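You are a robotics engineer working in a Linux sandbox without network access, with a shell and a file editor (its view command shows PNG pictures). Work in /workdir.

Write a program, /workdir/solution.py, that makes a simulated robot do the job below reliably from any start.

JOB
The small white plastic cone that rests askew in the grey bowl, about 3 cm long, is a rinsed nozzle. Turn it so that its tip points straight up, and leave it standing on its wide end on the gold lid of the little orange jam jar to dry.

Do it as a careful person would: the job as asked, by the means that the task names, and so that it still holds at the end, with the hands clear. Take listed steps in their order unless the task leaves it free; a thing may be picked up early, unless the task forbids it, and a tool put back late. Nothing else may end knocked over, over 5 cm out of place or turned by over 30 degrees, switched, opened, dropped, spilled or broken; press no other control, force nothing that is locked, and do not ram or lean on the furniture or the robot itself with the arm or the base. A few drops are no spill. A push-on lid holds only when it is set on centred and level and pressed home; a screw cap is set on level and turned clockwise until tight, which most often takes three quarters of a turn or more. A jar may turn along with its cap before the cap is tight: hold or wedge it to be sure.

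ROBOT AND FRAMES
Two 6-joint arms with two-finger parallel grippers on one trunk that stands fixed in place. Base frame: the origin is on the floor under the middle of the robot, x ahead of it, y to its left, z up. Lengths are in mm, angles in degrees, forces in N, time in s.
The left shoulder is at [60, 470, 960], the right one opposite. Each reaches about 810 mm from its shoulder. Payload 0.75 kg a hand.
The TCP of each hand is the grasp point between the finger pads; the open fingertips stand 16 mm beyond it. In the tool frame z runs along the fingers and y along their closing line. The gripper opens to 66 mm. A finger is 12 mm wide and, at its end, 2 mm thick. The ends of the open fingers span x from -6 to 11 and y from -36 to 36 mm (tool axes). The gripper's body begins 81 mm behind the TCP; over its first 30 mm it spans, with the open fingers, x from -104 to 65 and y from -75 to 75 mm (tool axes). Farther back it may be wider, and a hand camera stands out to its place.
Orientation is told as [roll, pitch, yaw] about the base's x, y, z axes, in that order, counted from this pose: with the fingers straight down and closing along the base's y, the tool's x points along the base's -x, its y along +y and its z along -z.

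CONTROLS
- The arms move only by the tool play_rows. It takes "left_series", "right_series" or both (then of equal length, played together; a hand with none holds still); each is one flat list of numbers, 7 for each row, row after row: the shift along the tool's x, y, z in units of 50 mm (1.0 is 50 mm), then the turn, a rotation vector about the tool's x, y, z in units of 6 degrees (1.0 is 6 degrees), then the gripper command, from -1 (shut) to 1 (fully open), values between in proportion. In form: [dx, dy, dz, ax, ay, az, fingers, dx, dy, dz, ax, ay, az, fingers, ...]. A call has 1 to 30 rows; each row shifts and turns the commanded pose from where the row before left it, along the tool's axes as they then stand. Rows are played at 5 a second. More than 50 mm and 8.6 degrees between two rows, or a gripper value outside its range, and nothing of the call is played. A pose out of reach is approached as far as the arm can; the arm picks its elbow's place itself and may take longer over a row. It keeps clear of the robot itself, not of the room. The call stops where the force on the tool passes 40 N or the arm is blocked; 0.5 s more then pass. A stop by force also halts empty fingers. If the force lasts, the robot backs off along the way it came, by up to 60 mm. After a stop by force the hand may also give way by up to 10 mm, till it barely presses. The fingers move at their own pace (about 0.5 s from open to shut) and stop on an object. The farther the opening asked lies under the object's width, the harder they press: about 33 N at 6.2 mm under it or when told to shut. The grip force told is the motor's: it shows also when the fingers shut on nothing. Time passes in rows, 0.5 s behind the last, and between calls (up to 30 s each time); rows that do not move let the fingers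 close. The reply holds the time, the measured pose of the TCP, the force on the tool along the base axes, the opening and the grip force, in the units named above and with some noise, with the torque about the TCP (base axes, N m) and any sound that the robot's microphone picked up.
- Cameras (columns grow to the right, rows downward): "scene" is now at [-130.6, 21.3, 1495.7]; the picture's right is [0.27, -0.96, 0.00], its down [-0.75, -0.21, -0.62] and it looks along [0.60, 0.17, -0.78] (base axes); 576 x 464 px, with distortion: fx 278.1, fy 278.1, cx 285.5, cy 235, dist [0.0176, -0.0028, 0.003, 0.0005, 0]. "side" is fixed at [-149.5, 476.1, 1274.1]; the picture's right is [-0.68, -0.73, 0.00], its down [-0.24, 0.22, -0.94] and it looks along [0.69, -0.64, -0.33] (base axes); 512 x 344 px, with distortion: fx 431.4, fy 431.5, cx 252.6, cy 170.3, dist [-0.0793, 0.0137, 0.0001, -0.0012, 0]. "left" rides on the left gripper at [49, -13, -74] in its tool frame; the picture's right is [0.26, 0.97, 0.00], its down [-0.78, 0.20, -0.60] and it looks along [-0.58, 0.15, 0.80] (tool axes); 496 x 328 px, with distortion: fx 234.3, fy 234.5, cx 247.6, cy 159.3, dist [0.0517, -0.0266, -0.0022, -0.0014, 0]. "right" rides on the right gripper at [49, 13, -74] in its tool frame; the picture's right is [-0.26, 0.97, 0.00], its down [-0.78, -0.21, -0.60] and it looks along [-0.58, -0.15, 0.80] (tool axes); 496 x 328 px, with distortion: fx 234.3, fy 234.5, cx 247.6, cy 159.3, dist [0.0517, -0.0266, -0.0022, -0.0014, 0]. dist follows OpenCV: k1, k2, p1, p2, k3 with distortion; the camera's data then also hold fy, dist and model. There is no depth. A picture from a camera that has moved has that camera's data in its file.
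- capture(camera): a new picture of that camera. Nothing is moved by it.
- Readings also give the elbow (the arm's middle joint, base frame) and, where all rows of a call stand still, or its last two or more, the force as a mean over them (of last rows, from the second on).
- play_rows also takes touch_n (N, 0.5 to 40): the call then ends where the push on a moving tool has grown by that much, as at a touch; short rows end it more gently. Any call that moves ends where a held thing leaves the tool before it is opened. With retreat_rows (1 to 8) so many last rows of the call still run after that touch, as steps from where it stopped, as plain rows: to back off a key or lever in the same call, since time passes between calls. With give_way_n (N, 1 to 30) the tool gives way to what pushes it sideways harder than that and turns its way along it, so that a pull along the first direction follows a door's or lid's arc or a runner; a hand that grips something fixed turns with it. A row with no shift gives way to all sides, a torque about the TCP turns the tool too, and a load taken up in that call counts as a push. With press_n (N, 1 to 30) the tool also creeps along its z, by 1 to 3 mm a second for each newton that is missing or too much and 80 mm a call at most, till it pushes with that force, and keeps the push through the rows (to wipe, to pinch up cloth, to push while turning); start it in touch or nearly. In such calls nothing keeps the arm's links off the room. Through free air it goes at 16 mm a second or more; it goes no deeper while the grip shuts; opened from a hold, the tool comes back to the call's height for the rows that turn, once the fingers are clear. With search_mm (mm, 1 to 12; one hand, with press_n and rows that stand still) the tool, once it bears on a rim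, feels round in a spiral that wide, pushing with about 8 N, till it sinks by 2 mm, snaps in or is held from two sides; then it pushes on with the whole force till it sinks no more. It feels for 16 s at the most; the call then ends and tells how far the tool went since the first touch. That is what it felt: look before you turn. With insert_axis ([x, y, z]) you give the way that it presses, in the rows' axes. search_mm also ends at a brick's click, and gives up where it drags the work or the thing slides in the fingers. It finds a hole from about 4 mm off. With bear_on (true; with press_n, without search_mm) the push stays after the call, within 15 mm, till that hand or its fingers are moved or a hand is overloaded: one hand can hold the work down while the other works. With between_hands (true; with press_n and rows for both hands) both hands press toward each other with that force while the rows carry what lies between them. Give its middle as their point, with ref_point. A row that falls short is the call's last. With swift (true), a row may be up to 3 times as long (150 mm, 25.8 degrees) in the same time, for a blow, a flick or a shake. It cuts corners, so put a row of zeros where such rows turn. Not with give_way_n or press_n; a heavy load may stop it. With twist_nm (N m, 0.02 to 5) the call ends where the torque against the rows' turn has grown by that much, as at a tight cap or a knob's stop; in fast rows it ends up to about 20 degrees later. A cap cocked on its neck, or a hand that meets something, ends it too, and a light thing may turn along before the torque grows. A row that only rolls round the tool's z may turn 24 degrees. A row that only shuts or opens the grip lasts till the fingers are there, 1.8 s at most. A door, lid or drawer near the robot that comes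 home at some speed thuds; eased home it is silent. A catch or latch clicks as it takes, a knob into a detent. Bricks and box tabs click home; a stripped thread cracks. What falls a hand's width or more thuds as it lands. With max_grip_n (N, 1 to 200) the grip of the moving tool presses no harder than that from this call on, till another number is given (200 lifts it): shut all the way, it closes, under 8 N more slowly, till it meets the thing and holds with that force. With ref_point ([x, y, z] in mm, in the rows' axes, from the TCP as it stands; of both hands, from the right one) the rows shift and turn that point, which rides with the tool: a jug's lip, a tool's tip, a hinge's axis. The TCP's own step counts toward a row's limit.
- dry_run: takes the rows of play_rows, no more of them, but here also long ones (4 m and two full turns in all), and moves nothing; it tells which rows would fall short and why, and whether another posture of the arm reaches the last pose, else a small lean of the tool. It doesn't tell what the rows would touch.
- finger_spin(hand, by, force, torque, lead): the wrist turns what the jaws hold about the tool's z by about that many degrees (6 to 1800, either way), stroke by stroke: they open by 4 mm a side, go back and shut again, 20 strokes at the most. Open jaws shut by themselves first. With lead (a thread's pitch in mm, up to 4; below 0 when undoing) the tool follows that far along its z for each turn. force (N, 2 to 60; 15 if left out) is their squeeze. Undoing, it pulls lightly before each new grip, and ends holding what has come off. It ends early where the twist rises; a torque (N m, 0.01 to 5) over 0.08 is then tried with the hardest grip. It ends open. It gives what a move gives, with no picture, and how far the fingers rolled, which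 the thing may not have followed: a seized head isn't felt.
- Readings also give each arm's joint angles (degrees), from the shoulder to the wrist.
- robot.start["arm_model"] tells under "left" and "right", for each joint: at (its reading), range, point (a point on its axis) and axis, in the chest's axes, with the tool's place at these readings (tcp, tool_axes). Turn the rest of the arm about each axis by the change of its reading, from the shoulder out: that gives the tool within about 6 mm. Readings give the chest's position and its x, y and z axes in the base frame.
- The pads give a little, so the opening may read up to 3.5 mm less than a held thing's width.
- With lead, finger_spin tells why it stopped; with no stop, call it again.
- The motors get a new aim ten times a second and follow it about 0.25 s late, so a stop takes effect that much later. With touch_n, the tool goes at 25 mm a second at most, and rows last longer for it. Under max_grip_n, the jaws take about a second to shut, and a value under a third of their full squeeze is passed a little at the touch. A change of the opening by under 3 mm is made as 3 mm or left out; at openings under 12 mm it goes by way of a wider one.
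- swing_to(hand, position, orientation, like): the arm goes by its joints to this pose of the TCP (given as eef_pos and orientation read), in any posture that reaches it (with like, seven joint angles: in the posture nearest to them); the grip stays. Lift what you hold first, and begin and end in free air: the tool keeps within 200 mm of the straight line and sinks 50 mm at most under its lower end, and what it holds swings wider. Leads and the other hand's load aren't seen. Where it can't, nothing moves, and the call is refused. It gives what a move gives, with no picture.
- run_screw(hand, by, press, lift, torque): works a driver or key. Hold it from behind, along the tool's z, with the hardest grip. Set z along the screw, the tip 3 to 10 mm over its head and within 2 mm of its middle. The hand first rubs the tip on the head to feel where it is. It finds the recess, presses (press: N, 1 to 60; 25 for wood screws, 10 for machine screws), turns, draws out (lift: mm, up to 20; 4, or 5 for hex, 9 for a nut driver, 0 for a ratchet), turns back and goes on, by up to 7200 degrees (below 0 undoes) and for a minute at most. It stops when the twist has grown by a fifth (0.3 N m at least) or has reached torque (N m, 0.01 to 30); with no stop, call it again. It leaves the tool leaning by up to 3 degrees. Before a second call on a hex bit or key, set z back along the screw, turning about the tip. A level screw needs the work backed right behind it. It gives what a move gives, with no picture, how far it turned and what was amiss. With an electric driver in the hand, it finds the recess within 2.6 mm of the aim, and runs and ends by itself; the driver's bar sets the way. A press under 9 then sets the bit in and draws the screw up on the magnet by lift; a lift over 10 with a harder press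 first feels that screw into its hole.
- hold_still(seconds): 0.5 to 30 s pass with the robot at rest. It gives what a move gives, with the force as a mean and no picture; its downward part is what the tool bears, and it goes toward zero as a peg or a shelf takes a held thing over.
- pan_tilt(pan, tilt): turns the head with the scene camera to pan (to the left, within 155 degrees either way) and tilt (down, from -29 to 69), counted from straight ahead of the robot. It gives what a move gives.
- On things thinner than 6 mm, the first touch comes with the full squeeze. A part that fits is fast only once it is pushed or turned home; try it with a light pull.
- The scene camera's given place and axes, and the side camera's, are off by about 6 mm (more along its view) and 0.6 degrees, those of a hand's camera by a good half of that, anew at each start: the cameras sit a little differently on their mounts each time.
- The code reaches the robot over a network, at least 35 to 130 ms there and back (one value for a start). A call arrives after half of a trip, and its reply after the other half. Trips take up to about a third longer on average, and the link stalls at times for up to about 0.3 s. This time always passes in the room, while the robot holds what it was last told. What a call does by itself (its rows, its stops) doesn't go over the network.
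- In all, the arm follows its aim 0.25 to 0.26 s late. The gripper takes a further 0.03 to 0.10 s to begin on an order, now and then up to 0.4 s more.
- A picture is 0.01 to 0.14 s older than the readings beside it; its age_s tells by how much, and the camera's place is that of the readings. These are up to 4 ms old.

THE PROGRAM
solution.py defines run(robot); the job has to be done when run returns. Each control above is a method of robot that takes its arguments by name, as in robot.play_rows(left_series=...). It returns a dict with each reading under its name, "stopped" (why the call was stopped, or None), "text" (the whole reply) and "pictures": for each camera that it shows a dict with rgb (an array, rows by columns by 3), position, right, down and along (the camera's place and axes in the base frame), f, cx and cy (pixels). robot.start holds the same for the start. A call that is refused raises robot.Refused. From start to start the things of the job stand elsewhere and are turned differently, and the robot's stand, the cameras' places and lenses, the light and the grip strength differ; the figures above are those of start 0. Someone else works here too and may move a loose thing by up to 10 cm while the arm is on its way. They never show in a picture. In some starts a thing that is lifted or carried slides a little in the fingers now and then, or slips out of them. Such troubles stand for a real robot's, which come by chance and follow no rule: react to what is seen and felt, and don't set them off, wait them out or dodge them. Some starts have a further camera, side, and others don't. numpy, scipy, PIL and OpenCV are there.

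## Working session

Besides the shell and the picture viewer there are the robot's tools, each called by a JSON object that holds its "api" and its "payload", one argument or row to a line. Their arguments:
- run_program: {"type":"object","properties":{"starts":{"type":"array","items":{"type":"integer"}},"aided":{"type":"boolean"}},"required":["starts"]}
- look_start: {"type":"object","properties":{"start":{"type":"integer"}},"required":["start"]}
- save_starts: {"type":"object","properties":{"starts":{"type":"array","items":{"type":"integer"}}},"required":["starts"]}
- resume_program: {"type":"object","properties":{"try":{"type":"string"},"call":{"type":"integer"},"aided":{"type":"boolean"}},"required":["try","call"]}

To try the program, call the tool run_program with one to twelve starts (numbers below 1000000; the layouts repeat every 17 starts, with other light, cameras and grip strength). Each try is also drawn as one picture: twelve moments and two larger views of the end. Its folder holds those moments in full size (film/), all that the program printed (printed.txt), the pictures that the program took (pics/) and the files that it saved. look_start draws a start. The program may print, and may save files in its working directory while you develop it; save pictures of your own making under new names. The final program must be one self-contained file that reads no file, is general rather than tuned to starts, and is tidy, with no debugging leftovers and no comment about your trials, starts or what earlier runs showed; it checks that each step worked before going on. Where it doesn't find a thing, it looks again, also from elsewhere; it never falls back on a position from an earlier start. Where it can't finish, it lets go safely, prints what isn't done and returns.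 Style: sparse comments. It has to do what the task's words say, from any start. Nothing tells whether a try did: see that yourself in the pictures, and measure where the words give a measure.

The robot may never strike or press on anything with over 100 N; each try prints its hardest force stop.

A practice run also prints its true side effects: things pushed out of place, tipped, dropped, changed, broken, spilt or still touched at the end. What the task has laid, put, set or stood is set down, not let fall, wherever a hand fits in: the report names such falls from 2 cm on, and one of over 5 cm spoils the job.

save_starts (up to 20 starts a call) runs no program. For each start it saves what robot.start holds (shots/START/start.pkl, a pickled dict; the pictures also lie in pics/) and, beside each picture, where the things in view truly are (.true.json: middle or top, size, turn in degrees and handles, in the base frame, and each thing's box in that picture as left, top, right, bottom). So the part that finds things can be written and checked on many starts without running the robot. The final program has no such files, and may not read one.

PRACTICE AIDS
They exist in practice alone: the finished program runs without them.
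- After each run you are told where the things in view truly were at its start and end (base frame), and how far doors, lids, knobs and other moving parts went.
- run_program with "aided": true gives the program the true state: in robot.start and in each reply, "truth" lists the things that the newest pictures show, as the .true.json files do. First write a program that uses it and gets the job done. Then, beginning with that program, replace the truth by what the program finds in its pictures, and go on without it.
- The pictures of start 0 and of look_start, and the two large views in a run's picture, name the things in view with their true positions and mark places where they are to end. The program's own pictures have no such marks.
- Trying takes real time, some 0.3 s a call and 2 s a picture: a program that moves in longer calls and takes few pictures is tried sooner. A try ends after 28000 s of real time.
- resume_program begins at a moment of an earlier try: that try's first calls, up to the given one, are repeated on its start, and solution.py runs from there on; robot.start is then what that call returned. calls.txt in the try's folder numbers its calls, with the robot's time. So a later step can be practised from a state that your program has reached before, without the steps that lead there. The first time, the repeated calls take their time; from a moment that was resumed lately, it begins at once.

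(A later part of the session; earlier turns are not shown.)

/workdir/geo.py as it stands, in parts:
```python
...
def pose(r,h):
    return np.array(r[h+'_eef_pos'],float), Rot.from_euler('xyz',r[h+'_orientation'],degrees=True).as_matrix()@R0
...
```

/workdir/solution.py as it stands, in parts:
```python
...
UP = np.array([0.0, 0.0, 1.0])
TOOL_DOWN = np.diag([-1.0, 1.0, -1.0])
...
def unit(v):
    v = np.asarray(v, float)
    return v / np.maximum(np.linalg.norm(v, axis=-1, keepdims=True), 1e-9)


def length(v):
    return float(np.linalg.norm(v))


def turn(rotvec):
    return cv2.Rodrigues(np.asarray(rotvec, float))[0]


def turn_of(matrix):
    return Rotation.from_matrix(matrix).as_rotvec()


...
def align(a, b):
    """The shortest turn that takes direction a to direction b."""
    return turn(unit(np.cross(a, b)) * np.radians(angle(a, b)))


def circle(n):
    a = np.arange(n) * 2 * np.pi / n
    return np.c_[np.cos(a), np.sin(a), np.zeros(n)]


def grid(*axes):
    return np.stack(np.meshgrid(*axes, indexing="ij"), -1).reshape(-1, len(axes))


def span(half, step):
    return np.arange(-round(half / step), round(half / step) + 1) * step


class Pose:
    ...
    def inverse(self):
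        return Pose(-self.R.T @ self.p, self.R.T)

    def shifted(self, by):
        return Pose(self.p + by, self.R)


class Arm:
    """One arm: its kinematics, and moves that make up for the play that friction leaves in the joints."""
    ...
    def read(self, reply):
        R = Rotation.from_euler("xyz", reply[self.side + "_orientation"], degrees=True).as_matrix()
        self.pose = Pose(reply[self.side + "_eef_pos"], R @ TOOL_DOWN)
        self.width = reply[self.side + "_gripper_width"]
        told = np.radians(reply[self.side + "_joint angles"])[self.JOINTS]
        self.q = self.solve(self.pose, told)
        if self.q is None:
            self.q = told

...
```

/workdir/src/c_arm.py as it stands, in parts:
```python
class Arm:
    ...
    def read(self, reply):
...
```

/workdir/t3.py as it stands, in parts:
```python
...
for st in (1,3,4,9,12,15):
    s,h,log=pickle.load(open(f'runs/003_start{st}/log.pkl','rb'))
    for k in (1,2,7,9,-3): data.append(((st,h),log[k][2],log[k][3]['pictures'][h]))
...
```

View /workdir/pics/m.png

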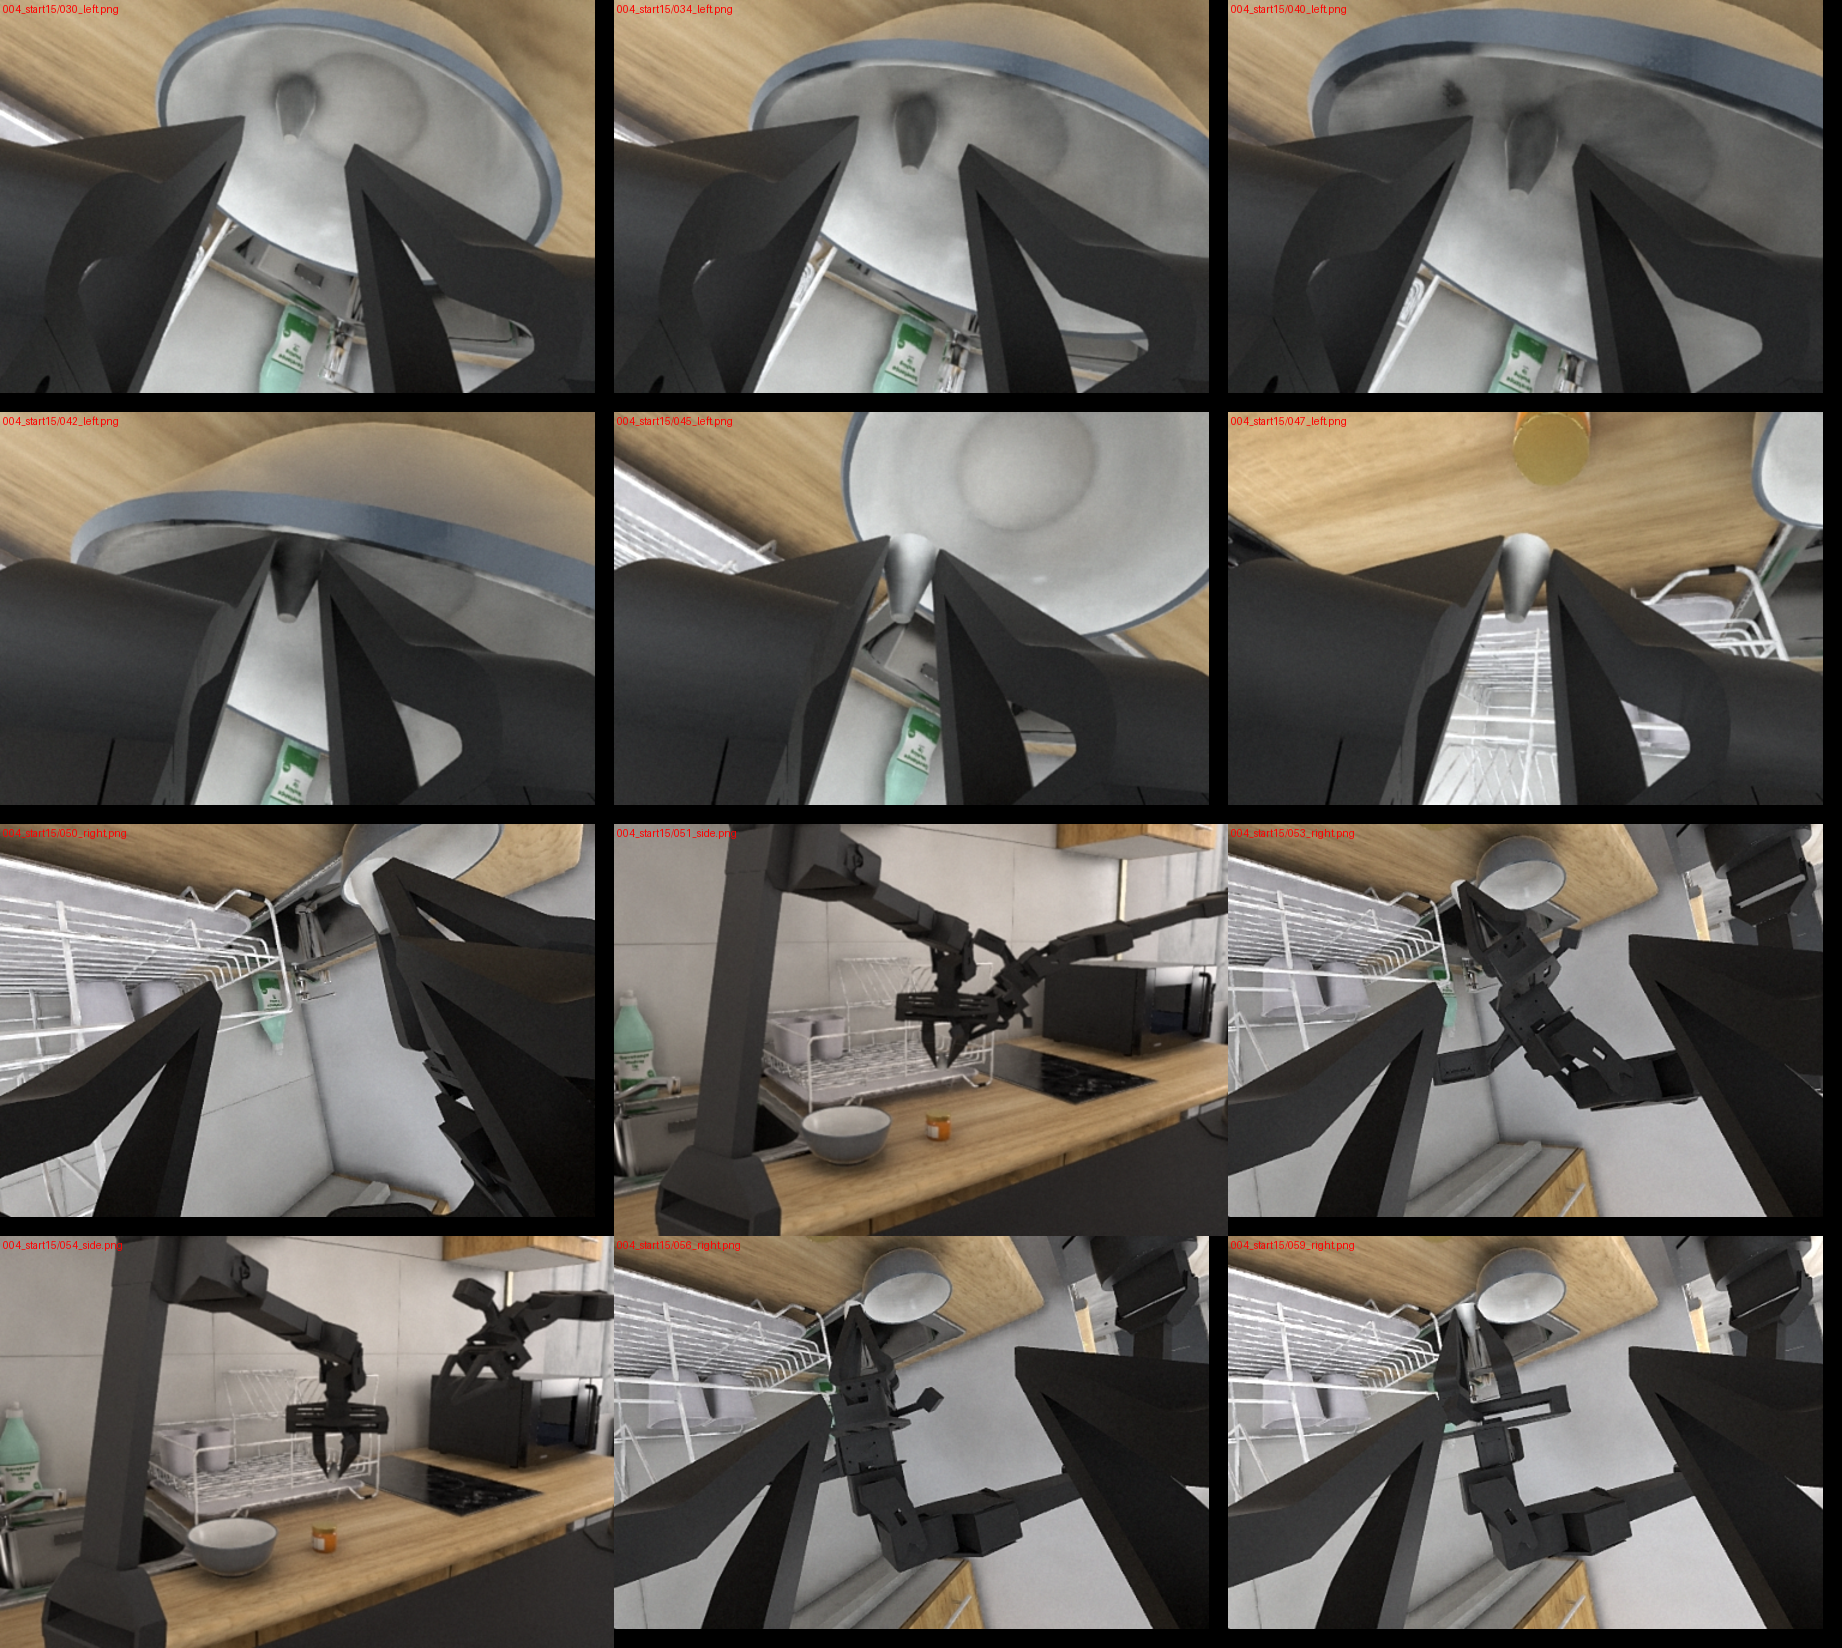

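```bash
cd /workdir; cat > t4.py <<'EOF'
import pickle,numpy as np
from vis import *
np.set_printoptions(precision=1,suppress=True,linewidth=200)
s,log=pickle.load(open('runs/004_start15/log.pkl','rb'))
for side,p,R,w,cs in log[:6]:
    T={t['name']:t for t in cs[0]['truth']}
    print(side,p,w,[(T[k]['centre'],T[k]['tilt']) for k in ('bowl','sealant nozzle') if k in T], cs[0]['pictures'][side]['position'])
print(open('runs/004_start15/calls.txt').read().split('\n')[24:37])
def crop(f,c,hw,z,g=.6):
    im=cv2.imread('runs/004_start15/pics/'+f); im=cv2.getRectSubPix(im,(2*hw,2*hw),c)
    return cv2.resize((255*(im/255.)**g).astype(np.uint8),(z,z),interpolation=cv2.INTER_CUBIC)
a=np.hstack([crop('047_left.png',(249,138),50,560,1),crop('050_right.png',(318,70),60,560,1),crop('034_left.png',(252,108),50,560,1)])
b=np.hstack([crop('053_right.png',(260,135),110,560)[::-1],crop('056_right.png',(210,150),110,560)[::-1],crop('059_right.png',(215,150),110,560)[::-1]])
cv2.imwrite('pics/m.png',np.vstack([a,b]))
EOF
python3 t4.py
```

```text
left [343.5 200.6 915.5] 38.0 [([360.0, 217.0, 880.0], 0), ([366.0, 192.0, 873.0], 16)] [271.3 182.6 963.3]
left [352.8 194.7 896.7] 38.0 [([360.0, 217.0, 880.0], 0), ([366.0, 192.0, 873.0], 16)] [280.7 176.6 944.4]
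left [362.9 191.6 881.8] 38.0 [([359.0, 213.0, 882.0], 4), ([366.0, 189.0, 873.0], 11)] [290.7 173.4 929.4]
left [360.5 192.9 878. ] 17.2 [([359.0, 215.0, 880.0], 0), ([366.0, 191.0, 873.0], 14)] [288.3 174.2 925.9]
left [360.7 192.3 946.7] 17.2 [([359.0, 215.0, 880.0], 0), ([366.0, 191.0, 942.0], 14)] [289.3 174.1 995.6]
left [326.6  58.3 991.3] 17.2 [([359.0, 215.0, 880.0], 0), ([330.0, 54.0, 987.0], 4)] [ 256.3   85.1 1037.8]
['25 40.3 s play_rows', '26 41.5 s play_rows', '27 41.7 s capture', '28 43.1 s play_rows', '29 44.4 s play_rows', '30 45.6 s play_rows', '31 46.8 s play_rows', '32 46.9 s capture', '33 50.1 s play_rows', '34 50.3 s capture', '35 52.3 s play_rows', '36 52.4 s capture', '37 55.2 s play_rows']
```

View /workdir/pics/m.png

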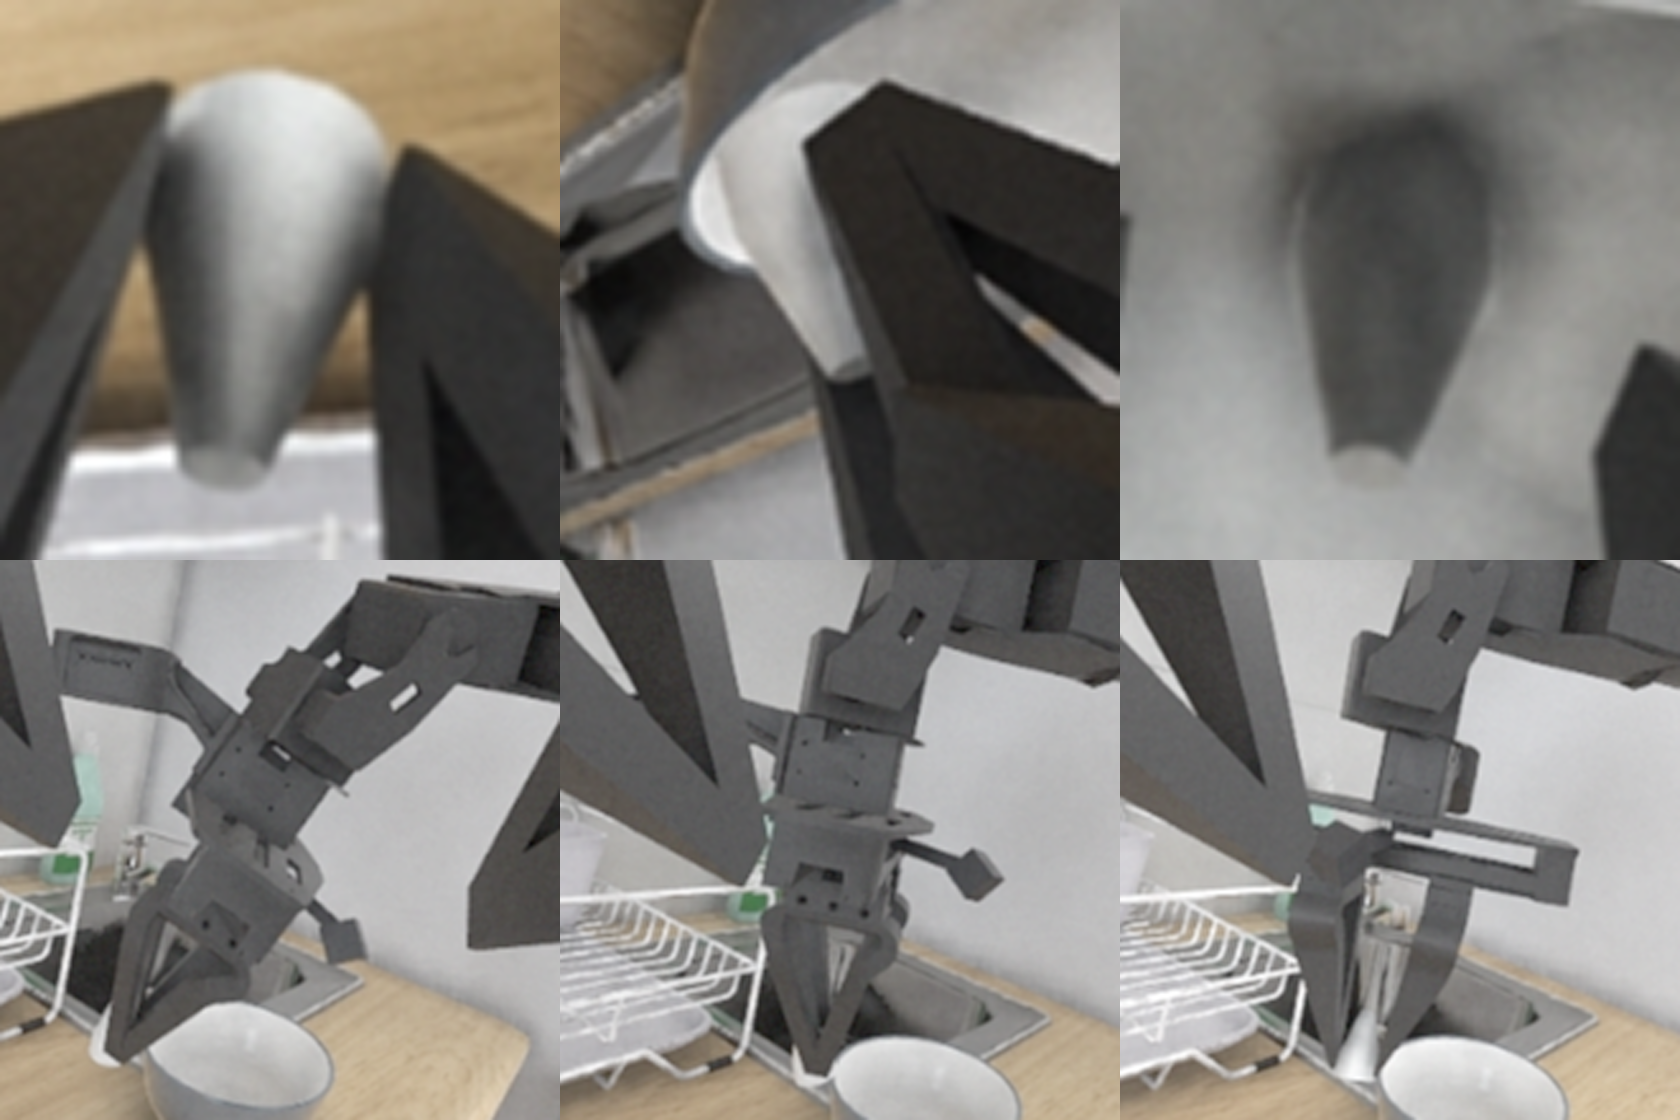

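```bash
cd /workdir
cat > src/b_vis.py <<'EOF'


# Sizes of the things (mm). Profiles are (height, radius) pairs along the axis.
COUNTER = 850.0
NOZZLE = np.array([[0, 9.0], [7, 8.3], [14, 6.6], [21, 4.8], [28, 3.0]])
JAR = np.array([[-40, 20.5], [-14, 21.0], [-8, 20.5], [0, 20.5]])
JAR_HEIGHT = 43.0
RIM_RADIUS, RIM_HEIGHT = 65.0, 56.0
LIP = np.array([1.0, 2.5])

# A finger in the tool frame, as sections: z, least x, greatest x, thickness.
FINGER = np.array([[16, -2, 8, 1.8], [0, -7.3, 11.2, 8.6], [-34, -20, 25, 24], [-45, -25, 28, 25], [-62, -25, 26, 25]])
PAD = np.array([3.0, 0.0, 16.0])


def sample(image, uv):
    uv = np.asarray(uv, np.float32)
    flat = uv.reshape(-1, 2)
    flat = np.pad(flat, ((0, -len(flat) % 1024), (0, 0))).reshape(-1, 1024, 2)
    values = cv2.remap(image, flat, None, cv2.INTER_LINEAR, borderValue=np.nan)
    return values.ravel()[:uv.size // 2].reshape(uv.shape[:-1])


class View:
    """A picture with its camera. free is 1 where nothing of the hand hides the view."""

    def __init__(self, picture):
        axes = np.array([picture["right"], picture["down"], picture["along"]]).T
        self.camera = Pose(picture["position"], Rotation.from_matrix(axes).as_matrix())
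        self.focal = np.array([picture["f"], picture.get("fy", picture["f"])])
        self.centre = np.array([picture["cx"], picture["cy"]])
        self.dist = np.array(picture.get("dist", np.zeros(5)), float)
        self.rgb = np.asarray(picture["rgb"], np.float32)
        smooth = cv2.GaussianBlur(self.rgb, (0, 0), 0.7)
        self.light = smooth.mean(2)
        self.grey = np.log(self.light + 8)
        red, green, blue = np.log(smooth + 10).transpose(2, 0, 1)
        self.yellow, self.red = green - blue, red - green
        self.free = np.ones_like(self.light)
        self.tool = None
        self.maps = {}

    def within(self, frame):
        """The same view, told in another frame."""
        view = copy.copy(self)
        view.camera = frame.inverse() @ self.camera
        view.tool = frame.inverse() @ self.tool
        view.maps = {}
        return view

    def project(self, points):
        q = (np.asarray(points) - self.camera.p) @ self.camera.R
        z = np.maximum(q[..., 2], 1)
        x, y = q[..., 0] / z, q[..., 1] / z
        k1, k2, p1, p2, k3 = self.dist
        r = np.minimum(x * x + y * y, 2.2)
        k = 1 + r * (k1 + r * (k2 + r * k3))
        return np.stack([x * k + 2 * p1 * x * y + p2 * (r + 2 * x * x),
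                         y * k + p1 * (r + 2 * y * y) + 2 * p2 * x * y], -1) * self.focal + self.centre

    def at(self, image, points):
        """The image's values at points in space; nan where they are hidden or outside the picture."""
        return sample(np.where(self.free > 0, image, np.float32(np.nan)), self.project(points))

    def region(self, points, grow=0):
        mask = np.zeros(self.light.shape, np.uint8)
        hull = cv2.convexHull(np.clip(self.project(points), -2000, 2000).round().astype(np.int32))
        cv2.fillConvexPoly(mask, hull, 1)
        change = cv2.dilate if grow > 0 else cv2.erode
        return change(mask, cv2.getStructuringElement(cv2.MORPH_ELLIPSE, (2 * abs(grow) + 1,) * 2)).astype(np.float32)

    def edge_maps(self, coarse):
        """Strength (0 to 1) of sharp edges of either sign, one map for each of 12 directions, stacked."""
        if not self.maps:
            logs = np.log(self.rgb + 10)
            grey, yellow = np.log(self.rgb.mean(2) + 10), logs[..., :2].mean(2) - logs[..., 2]
            y, x = np.mgrid[-6:7, -6:7]
            maps = []
            for a in np.arange(12) * np.pi / 12:
                t, n = x * np.cos(a) + y * np.sin(a), y * np.cos(a) - x * np.sin(a)
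                near, wide = (n * np.exp(-n * n / (2 * s * s) - t * t / 8) for s in (0.9, 2.2))
                kernel = near / np.sum(near * n) - 0.8 * wide / np.sum(wide * n)
                kernel /= kernel[n > 0].sum()
                maps.append(np.hypot(cv2.filter2D(grey, -1, kernel), 0.35 * cv2.filter2D(yellow, -1, kernel)))
            maps = np.array(maps)
            floor = 3 * np.median(maps[:, self.free > 0]) + 0.01 if self.free.any() else 1
            maps = (maps - 0.5 * np.roll(maps, 6, 0)).clip(0) / (maps + floor) * self.free
            self.maps[False] = np.vstack(maps).astype(np.float32)
            self.maps[True] = cv2.blur(cv2.dilate(self.maps[False], np.ones((3, 3))), (3, 3))
        return self.maps[coarse]


def find_steps(view, uv, normal, reach):
    """Along each normal, the place where the picture steps most steeply from light to dark."""
    offsets = np.arange(-reach - 1, reach + 1.01, 0.5)
    profile = sample(view.light, uv[:, None] + offsets[:, None] * normal[:, None])
    fall = np.nan_to_num(profile[:, :-2] - profile[:, 2:])
    k, i = np.clip(fall.argmax(1), 1, fall.shape[1] - 2), np.arange(len(uv))
    a, b, c = fall[i, k - 1], fall[i, k], fall[i, k + 1]
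    best = offsets[k + 1] + 0.25 * np.clip((a - c) / (a - 2 * b + c - 1e-6), -1, 1)
    return uv + best[:, None] * normal, (b > 4) & (np.nan_to_num(sample(view.free, uv)) > 0.99)


def fit_edges(view, model, x, spread, reaches):
    """Fits model(x) -> (points, tangents), light on its left, to the picture. Gives x and the count that fits."""
    first = np.array(x, float)
    for reach in reaches:
        points, tangents = model(x)
        uv = view.project(points)
        t = unit(view.project(points + 0.1 * tangents) - uv)
        normal = np.c_[-t[:, 1], t[:, 0]]
        found, ok = find_steps(view, uv, normal, reach)

        def misfit(y):
            return np.r_[np.sum((view.project(model(y)[0]) - found) * normal, 1)[ok], 0.3 * (y - first) / spread]

        x = least_squares(misfit, x, loss="cauchy", f_scale=0.5, x_scale=spread, max_nfev=20).x
    return x, int(np.sum(np.abs(misfit(x)[:ok.sum()]) < 0.8))


def finger_corners(width, side):
    return np.array([[x, side * (width / 2 + y), z] for z, low, high, thick in FINGER
                     for x in (low, high) for y in (0, thick)])


def camera_shift(view, width):
    """How far a hand's camera sits from where it is said to, judged by the fingertips; None if they don't show."""
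    edges = np.array([[[11.2, 8.6, 0], [7.9, 1.8, 16]], [[7.9, 0, 16], [-2, 0, 16]], [[-2, 0, 16], [-7.3, 1.35, 0]]])
    along = np.linspace(0.15, 0.85, 8)[:, None]
    points = np.vstack([(a + along * (b - a) + [0, width / 2, 0]) * [1, s, 1] for s in (-1, 1) for a, b in edges])
    tangents = np.vstack([np.tile(unit(a - b) * [s, 1, s], (8, 1)) for s in (-1, 1) for a, b in edges])
    view = view.within(view.tool)
    view.free = np.ones_like(view.light)
    shifts = grid(span(9, 0.75), span(8, 0.75), span(12, 1.5))
    uv = view.project(points - shifts[:, None])
    t = unit(view.project(points + 0.1 * tangents) - view.project(points))
    normal = 1.8 * np.c_[-t[:, 1], t[:, 0]]
    score = np.nan_to_num(sample(view.grey, uv - normal) - sample(view.grey, uv + normal)).clip(-0.6, 0.6).mean(1)
    shift, count = fit_edges(view, lambda x: (points - x, tangents), shifts[score.argmax()], np.full(3, 5.0), (3, 2, 2))
    return shift if count >= 40 else None


def find_rim(view, guess, search):
    """The pose of the bowl's rim near a guess of it, or None."""
    ring = circle(120)

    def model(x):
        rim = Pose(guess.p + x[:3], turn([x[3], x[4], 0]) @ guess.R)
        eye = rim.inverse()(view.camera.p)
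        # From outside, the lip hides the line where the white of the inside ends.
        lip = np.clip(((ring @ eye - RIM_RADIUS) / eye[2] * LIP[1] - LIP[0]) * 5, 0, 1)[:, None]
        return rim(ring * (RIM_RADIUS + lip * LIP[0]) + lip * LIP[1] * UP), np.cross(UP, ring) @ rim.R.T

    points, outward = model(np.zeros(5))[0][::2], 1.5 * ring[::2] @ guess.R.T
    shifts = grid(span(search, 2), span(search, 2), span(min(search, 12), 3))
    step = view.at(view.grey, shifts[:, None] + points - outward) - view.at(view.grey, shifts[:, None] + points + outward)
    shift = shifts[np.nan_to_num(step).clip(-0.4, 0.4).sum(1).argmax()]
    tilt = np.radians(3 if search > 20 else 0.5)
    x, count = fit_edges(view, model, np.r_[shift, 0, 0], np.array([20, 20, 20, tilt, tilt]), (5, 3, 2, 2))
    shown = np.isfinite(view.at(view.grey, model(x)[0])).sum()
    if count < max(25, 0.6 * shown):
        return None
    return Pose(guess.p + x[:3], turn([x[3], x[4], 0]) @ guess.R)


def outline(profile, eye, base, axis):
    """Edges that a turned shape shows to an eye, for many poses at once: points, tangents and weights."""
    along = np.sum((eye - base) * axis, 1, keepdims=True)
    across = eye - base - along * axis
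    far = np.linalg.norm(across, axis=1, keepdims=True) + 1e-9
    frame = np.stack([across / far, np.cross(axis, across / far), axis], 1)
    heights, radii = profile.T
    slopes = np.diff(radii) / np.diff(heights)
    h = heights[0] + (np.arange(8) + 0.5) / 8 * np.ptp(heights)
    r, slope = np.interp(h, heights, radii), slopes[np.searchsorted(heights, h) - 1]
    c = (r + slope * (along - h)) / far
    s = np.sqrt(np.clip(1 - c * c, 0, 1))
    parts = [(np.stack([r * c, side * r * s, h + 0 * c], -1), np.stack([slope * c, side * slope * s, 1 + 0 * c], -1),
              (s > 0.2) * np.ptp(heights) / 8) for side in (-1, 1)]
    for end, facing in ((0, along < heights[0]), (-1, along > heights[-1])):
        ring = circle(int(8 + 1.4 * radii[end]))
        shown = facing | (far * ring[:, 0] > radii[end] + slopes[end] * (along - heights[end]))
        each = np.ones((len(base), 1, 1))
        parts.append((each * (ring * radii[end] + heights[end] * UP), each * np.cross(UP, ring), shown * 3.0))
    points, tangents, weights = (np.concatenate(p, 1) for p in zip(*parts))
    return base[:, None] + points @ frame, tangents @ frame, weights


def outline_score(views, profile, base, axis, coarse=False):
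    """How much of the shape's outline the views bear out, from 0 to 1, for each pose."""
    total = 0
    for view in views:
        points, tangents, weights = outline(profile, view.camera.p, base, axis)
        uv = view.project(points)
        t = view.project(points + 0.1 * tangents) - uv
        shown = np.nan_to_num(sample(view.free, uv))
        uv[..., 1] += np.round(np.arctan2(t[..., 1], t[..., 0]) * 12 / np.pi) % 12 * view.free.shape[0]
        found = np.nan_to_num(sample(view.edge_maps(coarse), uv)) * (shown > 0)
        total = total + np.sum(weights * (found + 0.15 * (1 - shown)), 1) / weights.sum(1)
    return total / len(views)


def maximise(score, spread, rounds=9):
    """Cross-entropy search about zero; score(samples, coarse) rates many samples at once."""
    random = np.random.default_rng(0)
    mean, root = np.zeros(len(spread)), np.diag(spread)
    for i in range(rounds):
        samples = mean + random.standard_normal((260, len(spread))) @ root.T
        best = samples[np.argsort(-score(samples, i < 2))[:26]]
        root = np.linalg.cholesky(0.9 * np.cov(best.T) + 0.2 * root @ root.T + 1e-9 * np.eye(len(spread)))
        mean = best.mean(0)
    return mean, float(score(mean[None], False)[0])


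def refine_nozzle(views, nozzle, shift, tilt, firm=0.0):
    """Fits the nozzle's pose (origin on the wide end, z to the tip) about a guess. Gives it and its score."""
    spread = np.r_[np.broadcast_to(shift, 3), np.radians(np.broadcast_to(tilt, 2))]

    def poses(x):
        axis = unit(np.c_[x[:, 3:], np.ones(len(x))]) @ nozzle.R.T
        return nozzle(x[:, :3] + 12 * UP) - 12 * axis, axis

    def score(x, coarse):
        return outline_score(views, NOZZLE, *poses(x), coarse) - firm * np.sum((x / spread) ** 2, 1)

    base, axis = poses(maximise(score, spread)[0][None])
    return Pose(base[0], align(nozzle.R[:, 2], axis[0]) @ nozzle.R), float(outline_score(views, NOZZLE, base, axis)[0])


def bowl_floor(xy):
    """Points and normals of the bowl's inside under xy, in the frame of its rim."""
    r = np.linalg.norm(xy, axis=-1, keepdims=True)
    s = np.clip((r - 20) / 45.5, 0, 0.99)
    rise = 1 - np.sqrt(1 - s * s)
    normal = unit(np.concatenate([-unit(xy) * 50 / 45.5 * s / (1 - rise), np.ones_like(r)], -1))
    return np.concatenate([xy, 7 - RIM_HEIGHT + 50 * rise], -1), normal


def search_nozzle(views, floor, spots):
    """Tries the nozzle standing and lying on a floor at each spot. Gives the best pose and its score."""
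    base, axis = floor(spots)
    headings = np.tile(circle(20)[:, :2], (len(spots[::2]), 1))
    middles = np.repeat(spots[::2], 20, 0)
    (wide, n0), (tip, n1) = floor(middles - 12 * headings), floor(middles + 15 * headings)
    fits = []
    for base, axis in ((base, axis), (wide + 9 * n0, unit(tip + 3 * n1 - wide - 9 * n0))):
        score = outline_score(views, NOZZLE, base, axis, True)
        for _ in range(3):
            k = score.argmax()
            fits.append(refine_nozzle(views, Pose(base[k], align(UP, axis[k])), 1.5, 6))
            score[(np.linalg.norm(base - base[k], axis=1) < 6) & (axis @ axis[k] > 0.85)] = -1
    return max(fits, key=lambda fit: fit[1])
EOF
cat > dev.py <<'EOF'
import glob,pickle,json,sys,time
for f in sorted(glob.glob('/workdir/src/[a-y]_*.py')): exec(compile(open(f).read(),f,'exec'))
np.set_printoptions(precision=1,suppress=True,linewidth=200)
def rpose(r,h): return Pose(r[h+'_eef_pos'],Rotation.from_euler('xyz',r[h+'_orientation'],degrees=True).as_matrix()@TOOL_DOWN)
def truth(r): return {t['name']:t for t in r.get('truth',[])}
def mkview(pic,tool,w,shift=None):
    v=View(pic); v.tool=tool
    if shift is not None:
        v.camera=v.camera.shifted(tool.R@shift)
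        for s in (-1,1): v.free=v.free*(1-v.region(tool(finger_corners(w,s)),2))
    return v
def draw(v,items,centre=None,half=25,size=260,stretch=True):
    if centre is None: k=size/v.rgb.shape[1]; o=np.zeros(2); im=cv2.resize(v.rgb,None,fx=k,fy=k,interpolation=cv2.INTER_CUBIC); stretch=False
    else:
        u=v.project(centre).round(); w=int(half*v.focal[0]/length(centre-v.camera.p)); k=size/(2*w+1); o=u-w
        im=cv2.resize(cv2.getRectSubPix(v.rgb,(2*w+1,2*w+1),tuple(map(float,u))),(size,size),interpolation=cv2.INTER_CUBIC)
    if stretch: lo,hi=np.percentile(im,[1,99.8]); im=(im-lo)/(hi-lo+1e-6)*255
    im=np.ascontiguousarray(im.clip(0,255).astype(np.uint8))
    for P,col in items:
        for q in (v.project(P)-o+.5)*k: cv2.circle(im,(int(q[0]),int(q[1])),1,col,-1)
    return im
def shape_pts(v,prof,pose):
    p,t,w=outline(prof,v.camera.p,pose.p[None],pose.R[:,2][None]); return p[w>0]
def save(tiles,cols,name='pics/m.png'):
    h=max(t.shape[0] for t in tiles);w=max(t.shape[1] for t in tiles)
    W=np.zeros((h*((len(tiles)+cols-1)//cols),w*cols,3),np.uint8)
    for j,t in enumerate(tiles): W[j//cols*h:j//cols*h+t.shape[0],j%cols*w:j%cols*w+t.shape[1]]=t
    cv2.imwrite(name,W[...,::-1])
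EOF
cat > t5.py <<'EOF'
from dev import *
tiles=[];S={}
for st in (1,3,4,9,12,15):
    s,h,log=pickle.load(open(f'runs/003_start{st}/log.pkl','rb'))
    b=np.array(truth(s)['bowl']['centre'])+[0,0,26]
    sh=[camera_shift(mkview(log[k][3]['pictures'][h],rpose(log[k][2],h),0),log[k][2][h+'_gripper_width']) for k in (0,1,2,3,8)]
    print(st,sh); shift=np.median([x for x in sh if x is not None],0)
    V=[];rim=None
    for k in range(10):
        r=log[k][2]; v=mkview(log[k][3]['pictures'][h],rpose(r,h),r[h+'_gripper_width'],shift)
        rim=find_rim(v,Pose(b),30) if k<8 else find_rim(v,rim,8)
        if rim is None: print('norim',k); V.append(None); rim=Pose(b);continue
        if st in(15,3):print('  ',k,rim.p-b,np.degrees(turn_of(rim.R)))
        v=v.within(rim); v.free=v.free*v.region(circle(40)*RIM_RADIUS,-4); V.append(v)
    S[st]=V
    for ks in ((1,2,3),(2,3,4),(7,),(9,)):
        vs=[V[k] for k in ks if V[k]]
        if not vs: continue
        t=time.time(); sp=grid(span(44,2),span(44,2)); sp=sp[np.linalg.norm(sp,axis=1)<44]
        n,sc=search_nozzle(vs,bowl_floor,sp)
        print('   ',ks,n.p,n(14*UP),np.degrees(n.R[:2,2]),'%.2f %.1fs'%(sc,time.time()-t))
        if len(ks)==1 or ks[0]==1:
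          for v in vs: tiles.append(draw(v,[(shape_pts(v,NOZZLE,n),(255,0,0))],n(14*UP)))
    if st in (15,3): tiles.append(draw(V[9],[(V[9].tool(finger_corners(40,s)),(255,0,0)) for s in (-1,1)],size=260))
    else: tiles.append(tiles[-1]*0)
save(tiles,6)
EOF
python3 t5.py
```

```text
1 [array([ 0.5, -0.8, -4. ]), array([ 0.6, -1.1, -4.2]), array([ 0.8, -1. , -3.9]), array([ 0.6, -0.8, -4.3]), array([ 0.4, -0.8, -4.2])]
    (1, 2, 3) [  9.  -28.1 -47.4] [  6.9 -24.7 -34. ] [-8.3 14.2] 0.76 1.3s
    (2, 3, 4) [  8.7 -28.3 -48.1] [  6.9 -24.9 -34.7] [-7.3 14. ] 0.71 0.8s
    (7,) [  6.4 -27.  -42.1] [  4.5 -23.8 -28.6] [-8.  13.2] 0.88 0.4s
    (9,) [  6.4 -27.  -42.8] [  4.2 -23.6 -29.4] [-8.8 13.8] 0.81 0.4s
3 [array([-1.2, -1.4, -2.8]), array([-1.3, -1. , -3.2]), array([-1.8, -1.4, -3.2]), array([-1.3, -1.3, -3.1]), array([-1.3, -1.1, -2.8])]
   0 [ 4.1 -6.1 -1.4] [-2.3 -0.7  0. ]
   1 [ 3.5 -4.4 -0.9] [-2.5 -0.7  0. ]
   2 [ 2.4 -3.5 -1.7] [-2.4 -0.7  0. ]
   3 [ 3.1 -5.5 -0. ] [-2.4 -0.5  0. ]
   4 [ 3.5 -1.4 -2.8] [-1.4 -1.1  0. ]
   5 [ 2.  -0.8 -3.6] [-1.3 -0.7  0. ]
   6 [ 1.7 -5.  -1.2] [-2.6 -0.9  0. ]
   7 [ 1.5 -0.1 -2.1] [-2.2 -0.2  0. ]
   8 [ 1.3  0.4 -1.7] [-2.2 -0.1  0. ]
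   9 [ 1.1  0.8 -1.7] [-2.2 -0.2 -0. ]
    (1, 2, 3) [  8.2 -28.6 -48.4] [  6.2 -25.2 -35. ] [-8.3 13.9] 0.72 1.3s
    (2, 3, 4) [  6.7 -28.8 -48.2] [  5.5 -25.4 -34.7] [-4.8 14.1] 0.69 0.9s
    (7,) [  8.8 -25.5 -51.4] [  7.1 -23.2 -37.7] [-7.3  9.4] 0.74 0.4s
    (9,) [  7.2 -27.7 -48.8] [  5.7 -24.8 -35.2] [-6.  11.8] 0.74 0.4s
4 [array([-1.4,  2.2, -4.8]), array([-1.7,  2.3, -5.1]), array([-1.6,  1.8, -5.2]), array([-1.6,  2.1, -4.9]), array([-1.5,  2.1, -5.1])]
norim 4
    (1, 2, 3) [  7.9 -28.5 -48.2] [  6.7 -25.  -34.7] [-5.1 14. ] 0.73 1.3s
    (2, 3, 4) [  7.9 -28.5 -48.1] [  6.7 -25.1 -34.6] [-5.  13.9] 0.74 0.5s
    (7,) [ -5.   -3.7 -41.9] [  0.8   8.1 -46.6] [23.6 48.6] 0.55 0.4s
    (9,) [ -6.2  -6.4 -40.5] [ -4.1   6.7 -45. ] [ 8.5 53.7] 0.60 0.4s
9 [array([ 1.5,  3.7, -3.7]), None, array([ 0.9,  3.7, -3.7]), array([ 1.1,  3.5, -3.8]), array([ 1.6,  3.6, -4.1])]
    (1, 2, 3) [  7.4 -27.8 -46.3] [  5.3 -24.6 -32.8] [-8.4 13.2] 0.63 1.3s
    (2, 3, 4) [  7.6 -30.5 -49.1] [  6.4 -26.4 -35.8] [-4.8 16.7] 0.57 0.8s
    (7,) [  5.6 -27.2 -42.8] [  3.7 -23.6 -29.3] [-7.9 14.6] 0.75 0.4s
    (9,) [  4.5 -26.6 -41.2] [  2.3 -22.9 -27.9] [-8.9 15.1] 0.73 0.4s
12 [array([ 3. ,  2.5, -2.7]), array([ 2.9,  2.4, -2.6]), array([ 3.1,  2.6, -2.6]), array([ 2.8,  2.6, -2.7]), array([ 3.3,  2.6, -2.6])]
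    (1, 2, 3) [  6.9 -26.9 -49.3] [  5.7 -24.5 -35.6] [-4.8 10.2] 0.67 1.3s
    (2, 3, 4) [  5. -30. -48.] [  4.7 -25.9 -34.6] [-1.4 16.6] 0.65 0.8s
    (7,) [  7.6 -27.1 -49.7] [  6.1 -24.3 -36.1] [-6.1 11.2] 0.69 0.4s
    (9,) [  7.1 -27.7 -48.6] [  5.6 -24.9 -35. ] [-6.3 11.4] 0.68 0.4s
15 [array([-1.8,  0.2,  0.4]), None, array([-1.9,  0.1,  0.4]), array([-2. ,  0.1,  0.5]), array([-1.9,  0.2,  0.5])]
   0 [ 3.9  4.9 -1.2] [1. 0. 0.]
   1 [ 3.2  4.2 -0.8] [0.9 0.1 0. ]
   2 [ 2.8  4.9 -0.4] [ 0.8 -0.3  0. ]
   3 [ 2.8  2.7 -1.3] [1.2 0.3 0. ]
   4 [ 3.3  3.  -2. ] [-0.4 -0.1  0. ]
   5 [ 3.5  3.7 -1.7] [-0.1 -0.4  0. ]
   6 [ 2.9  4.  -0.1] [ 1.8 -0.3  0. ]
   7 [0.8 1.3 0.2] [0.6 0.3 0. ]
   8 [0.9 1.2 0.3] [ 0.4  0.5 -0. ]
   9 [0.8 1.4 0.7] [ 0.4  0.5 -0. ]
    (1, 2, 3) [  8.7 -27.9 -47.3] [  6.8 -24.6 -33.8] [-7.9 13.7] 0.70 1.3s
    (2, 3, 4) [  8.9 -29.4 -48.8] [  7.3 -25.6 -35.5] [-6.7 15.5] 0.66 0.9s
    (7,) [  6.4 -26.9 -42.4] [  4.4 -23.6 -28.9] [-7.9 13.8] 0.83 0.4s
    (9,) [  6.5 -27.2 -43.4] [  4.4 -23.7 -30. ] [-8.4 14.4] 0.78 0.4s
```

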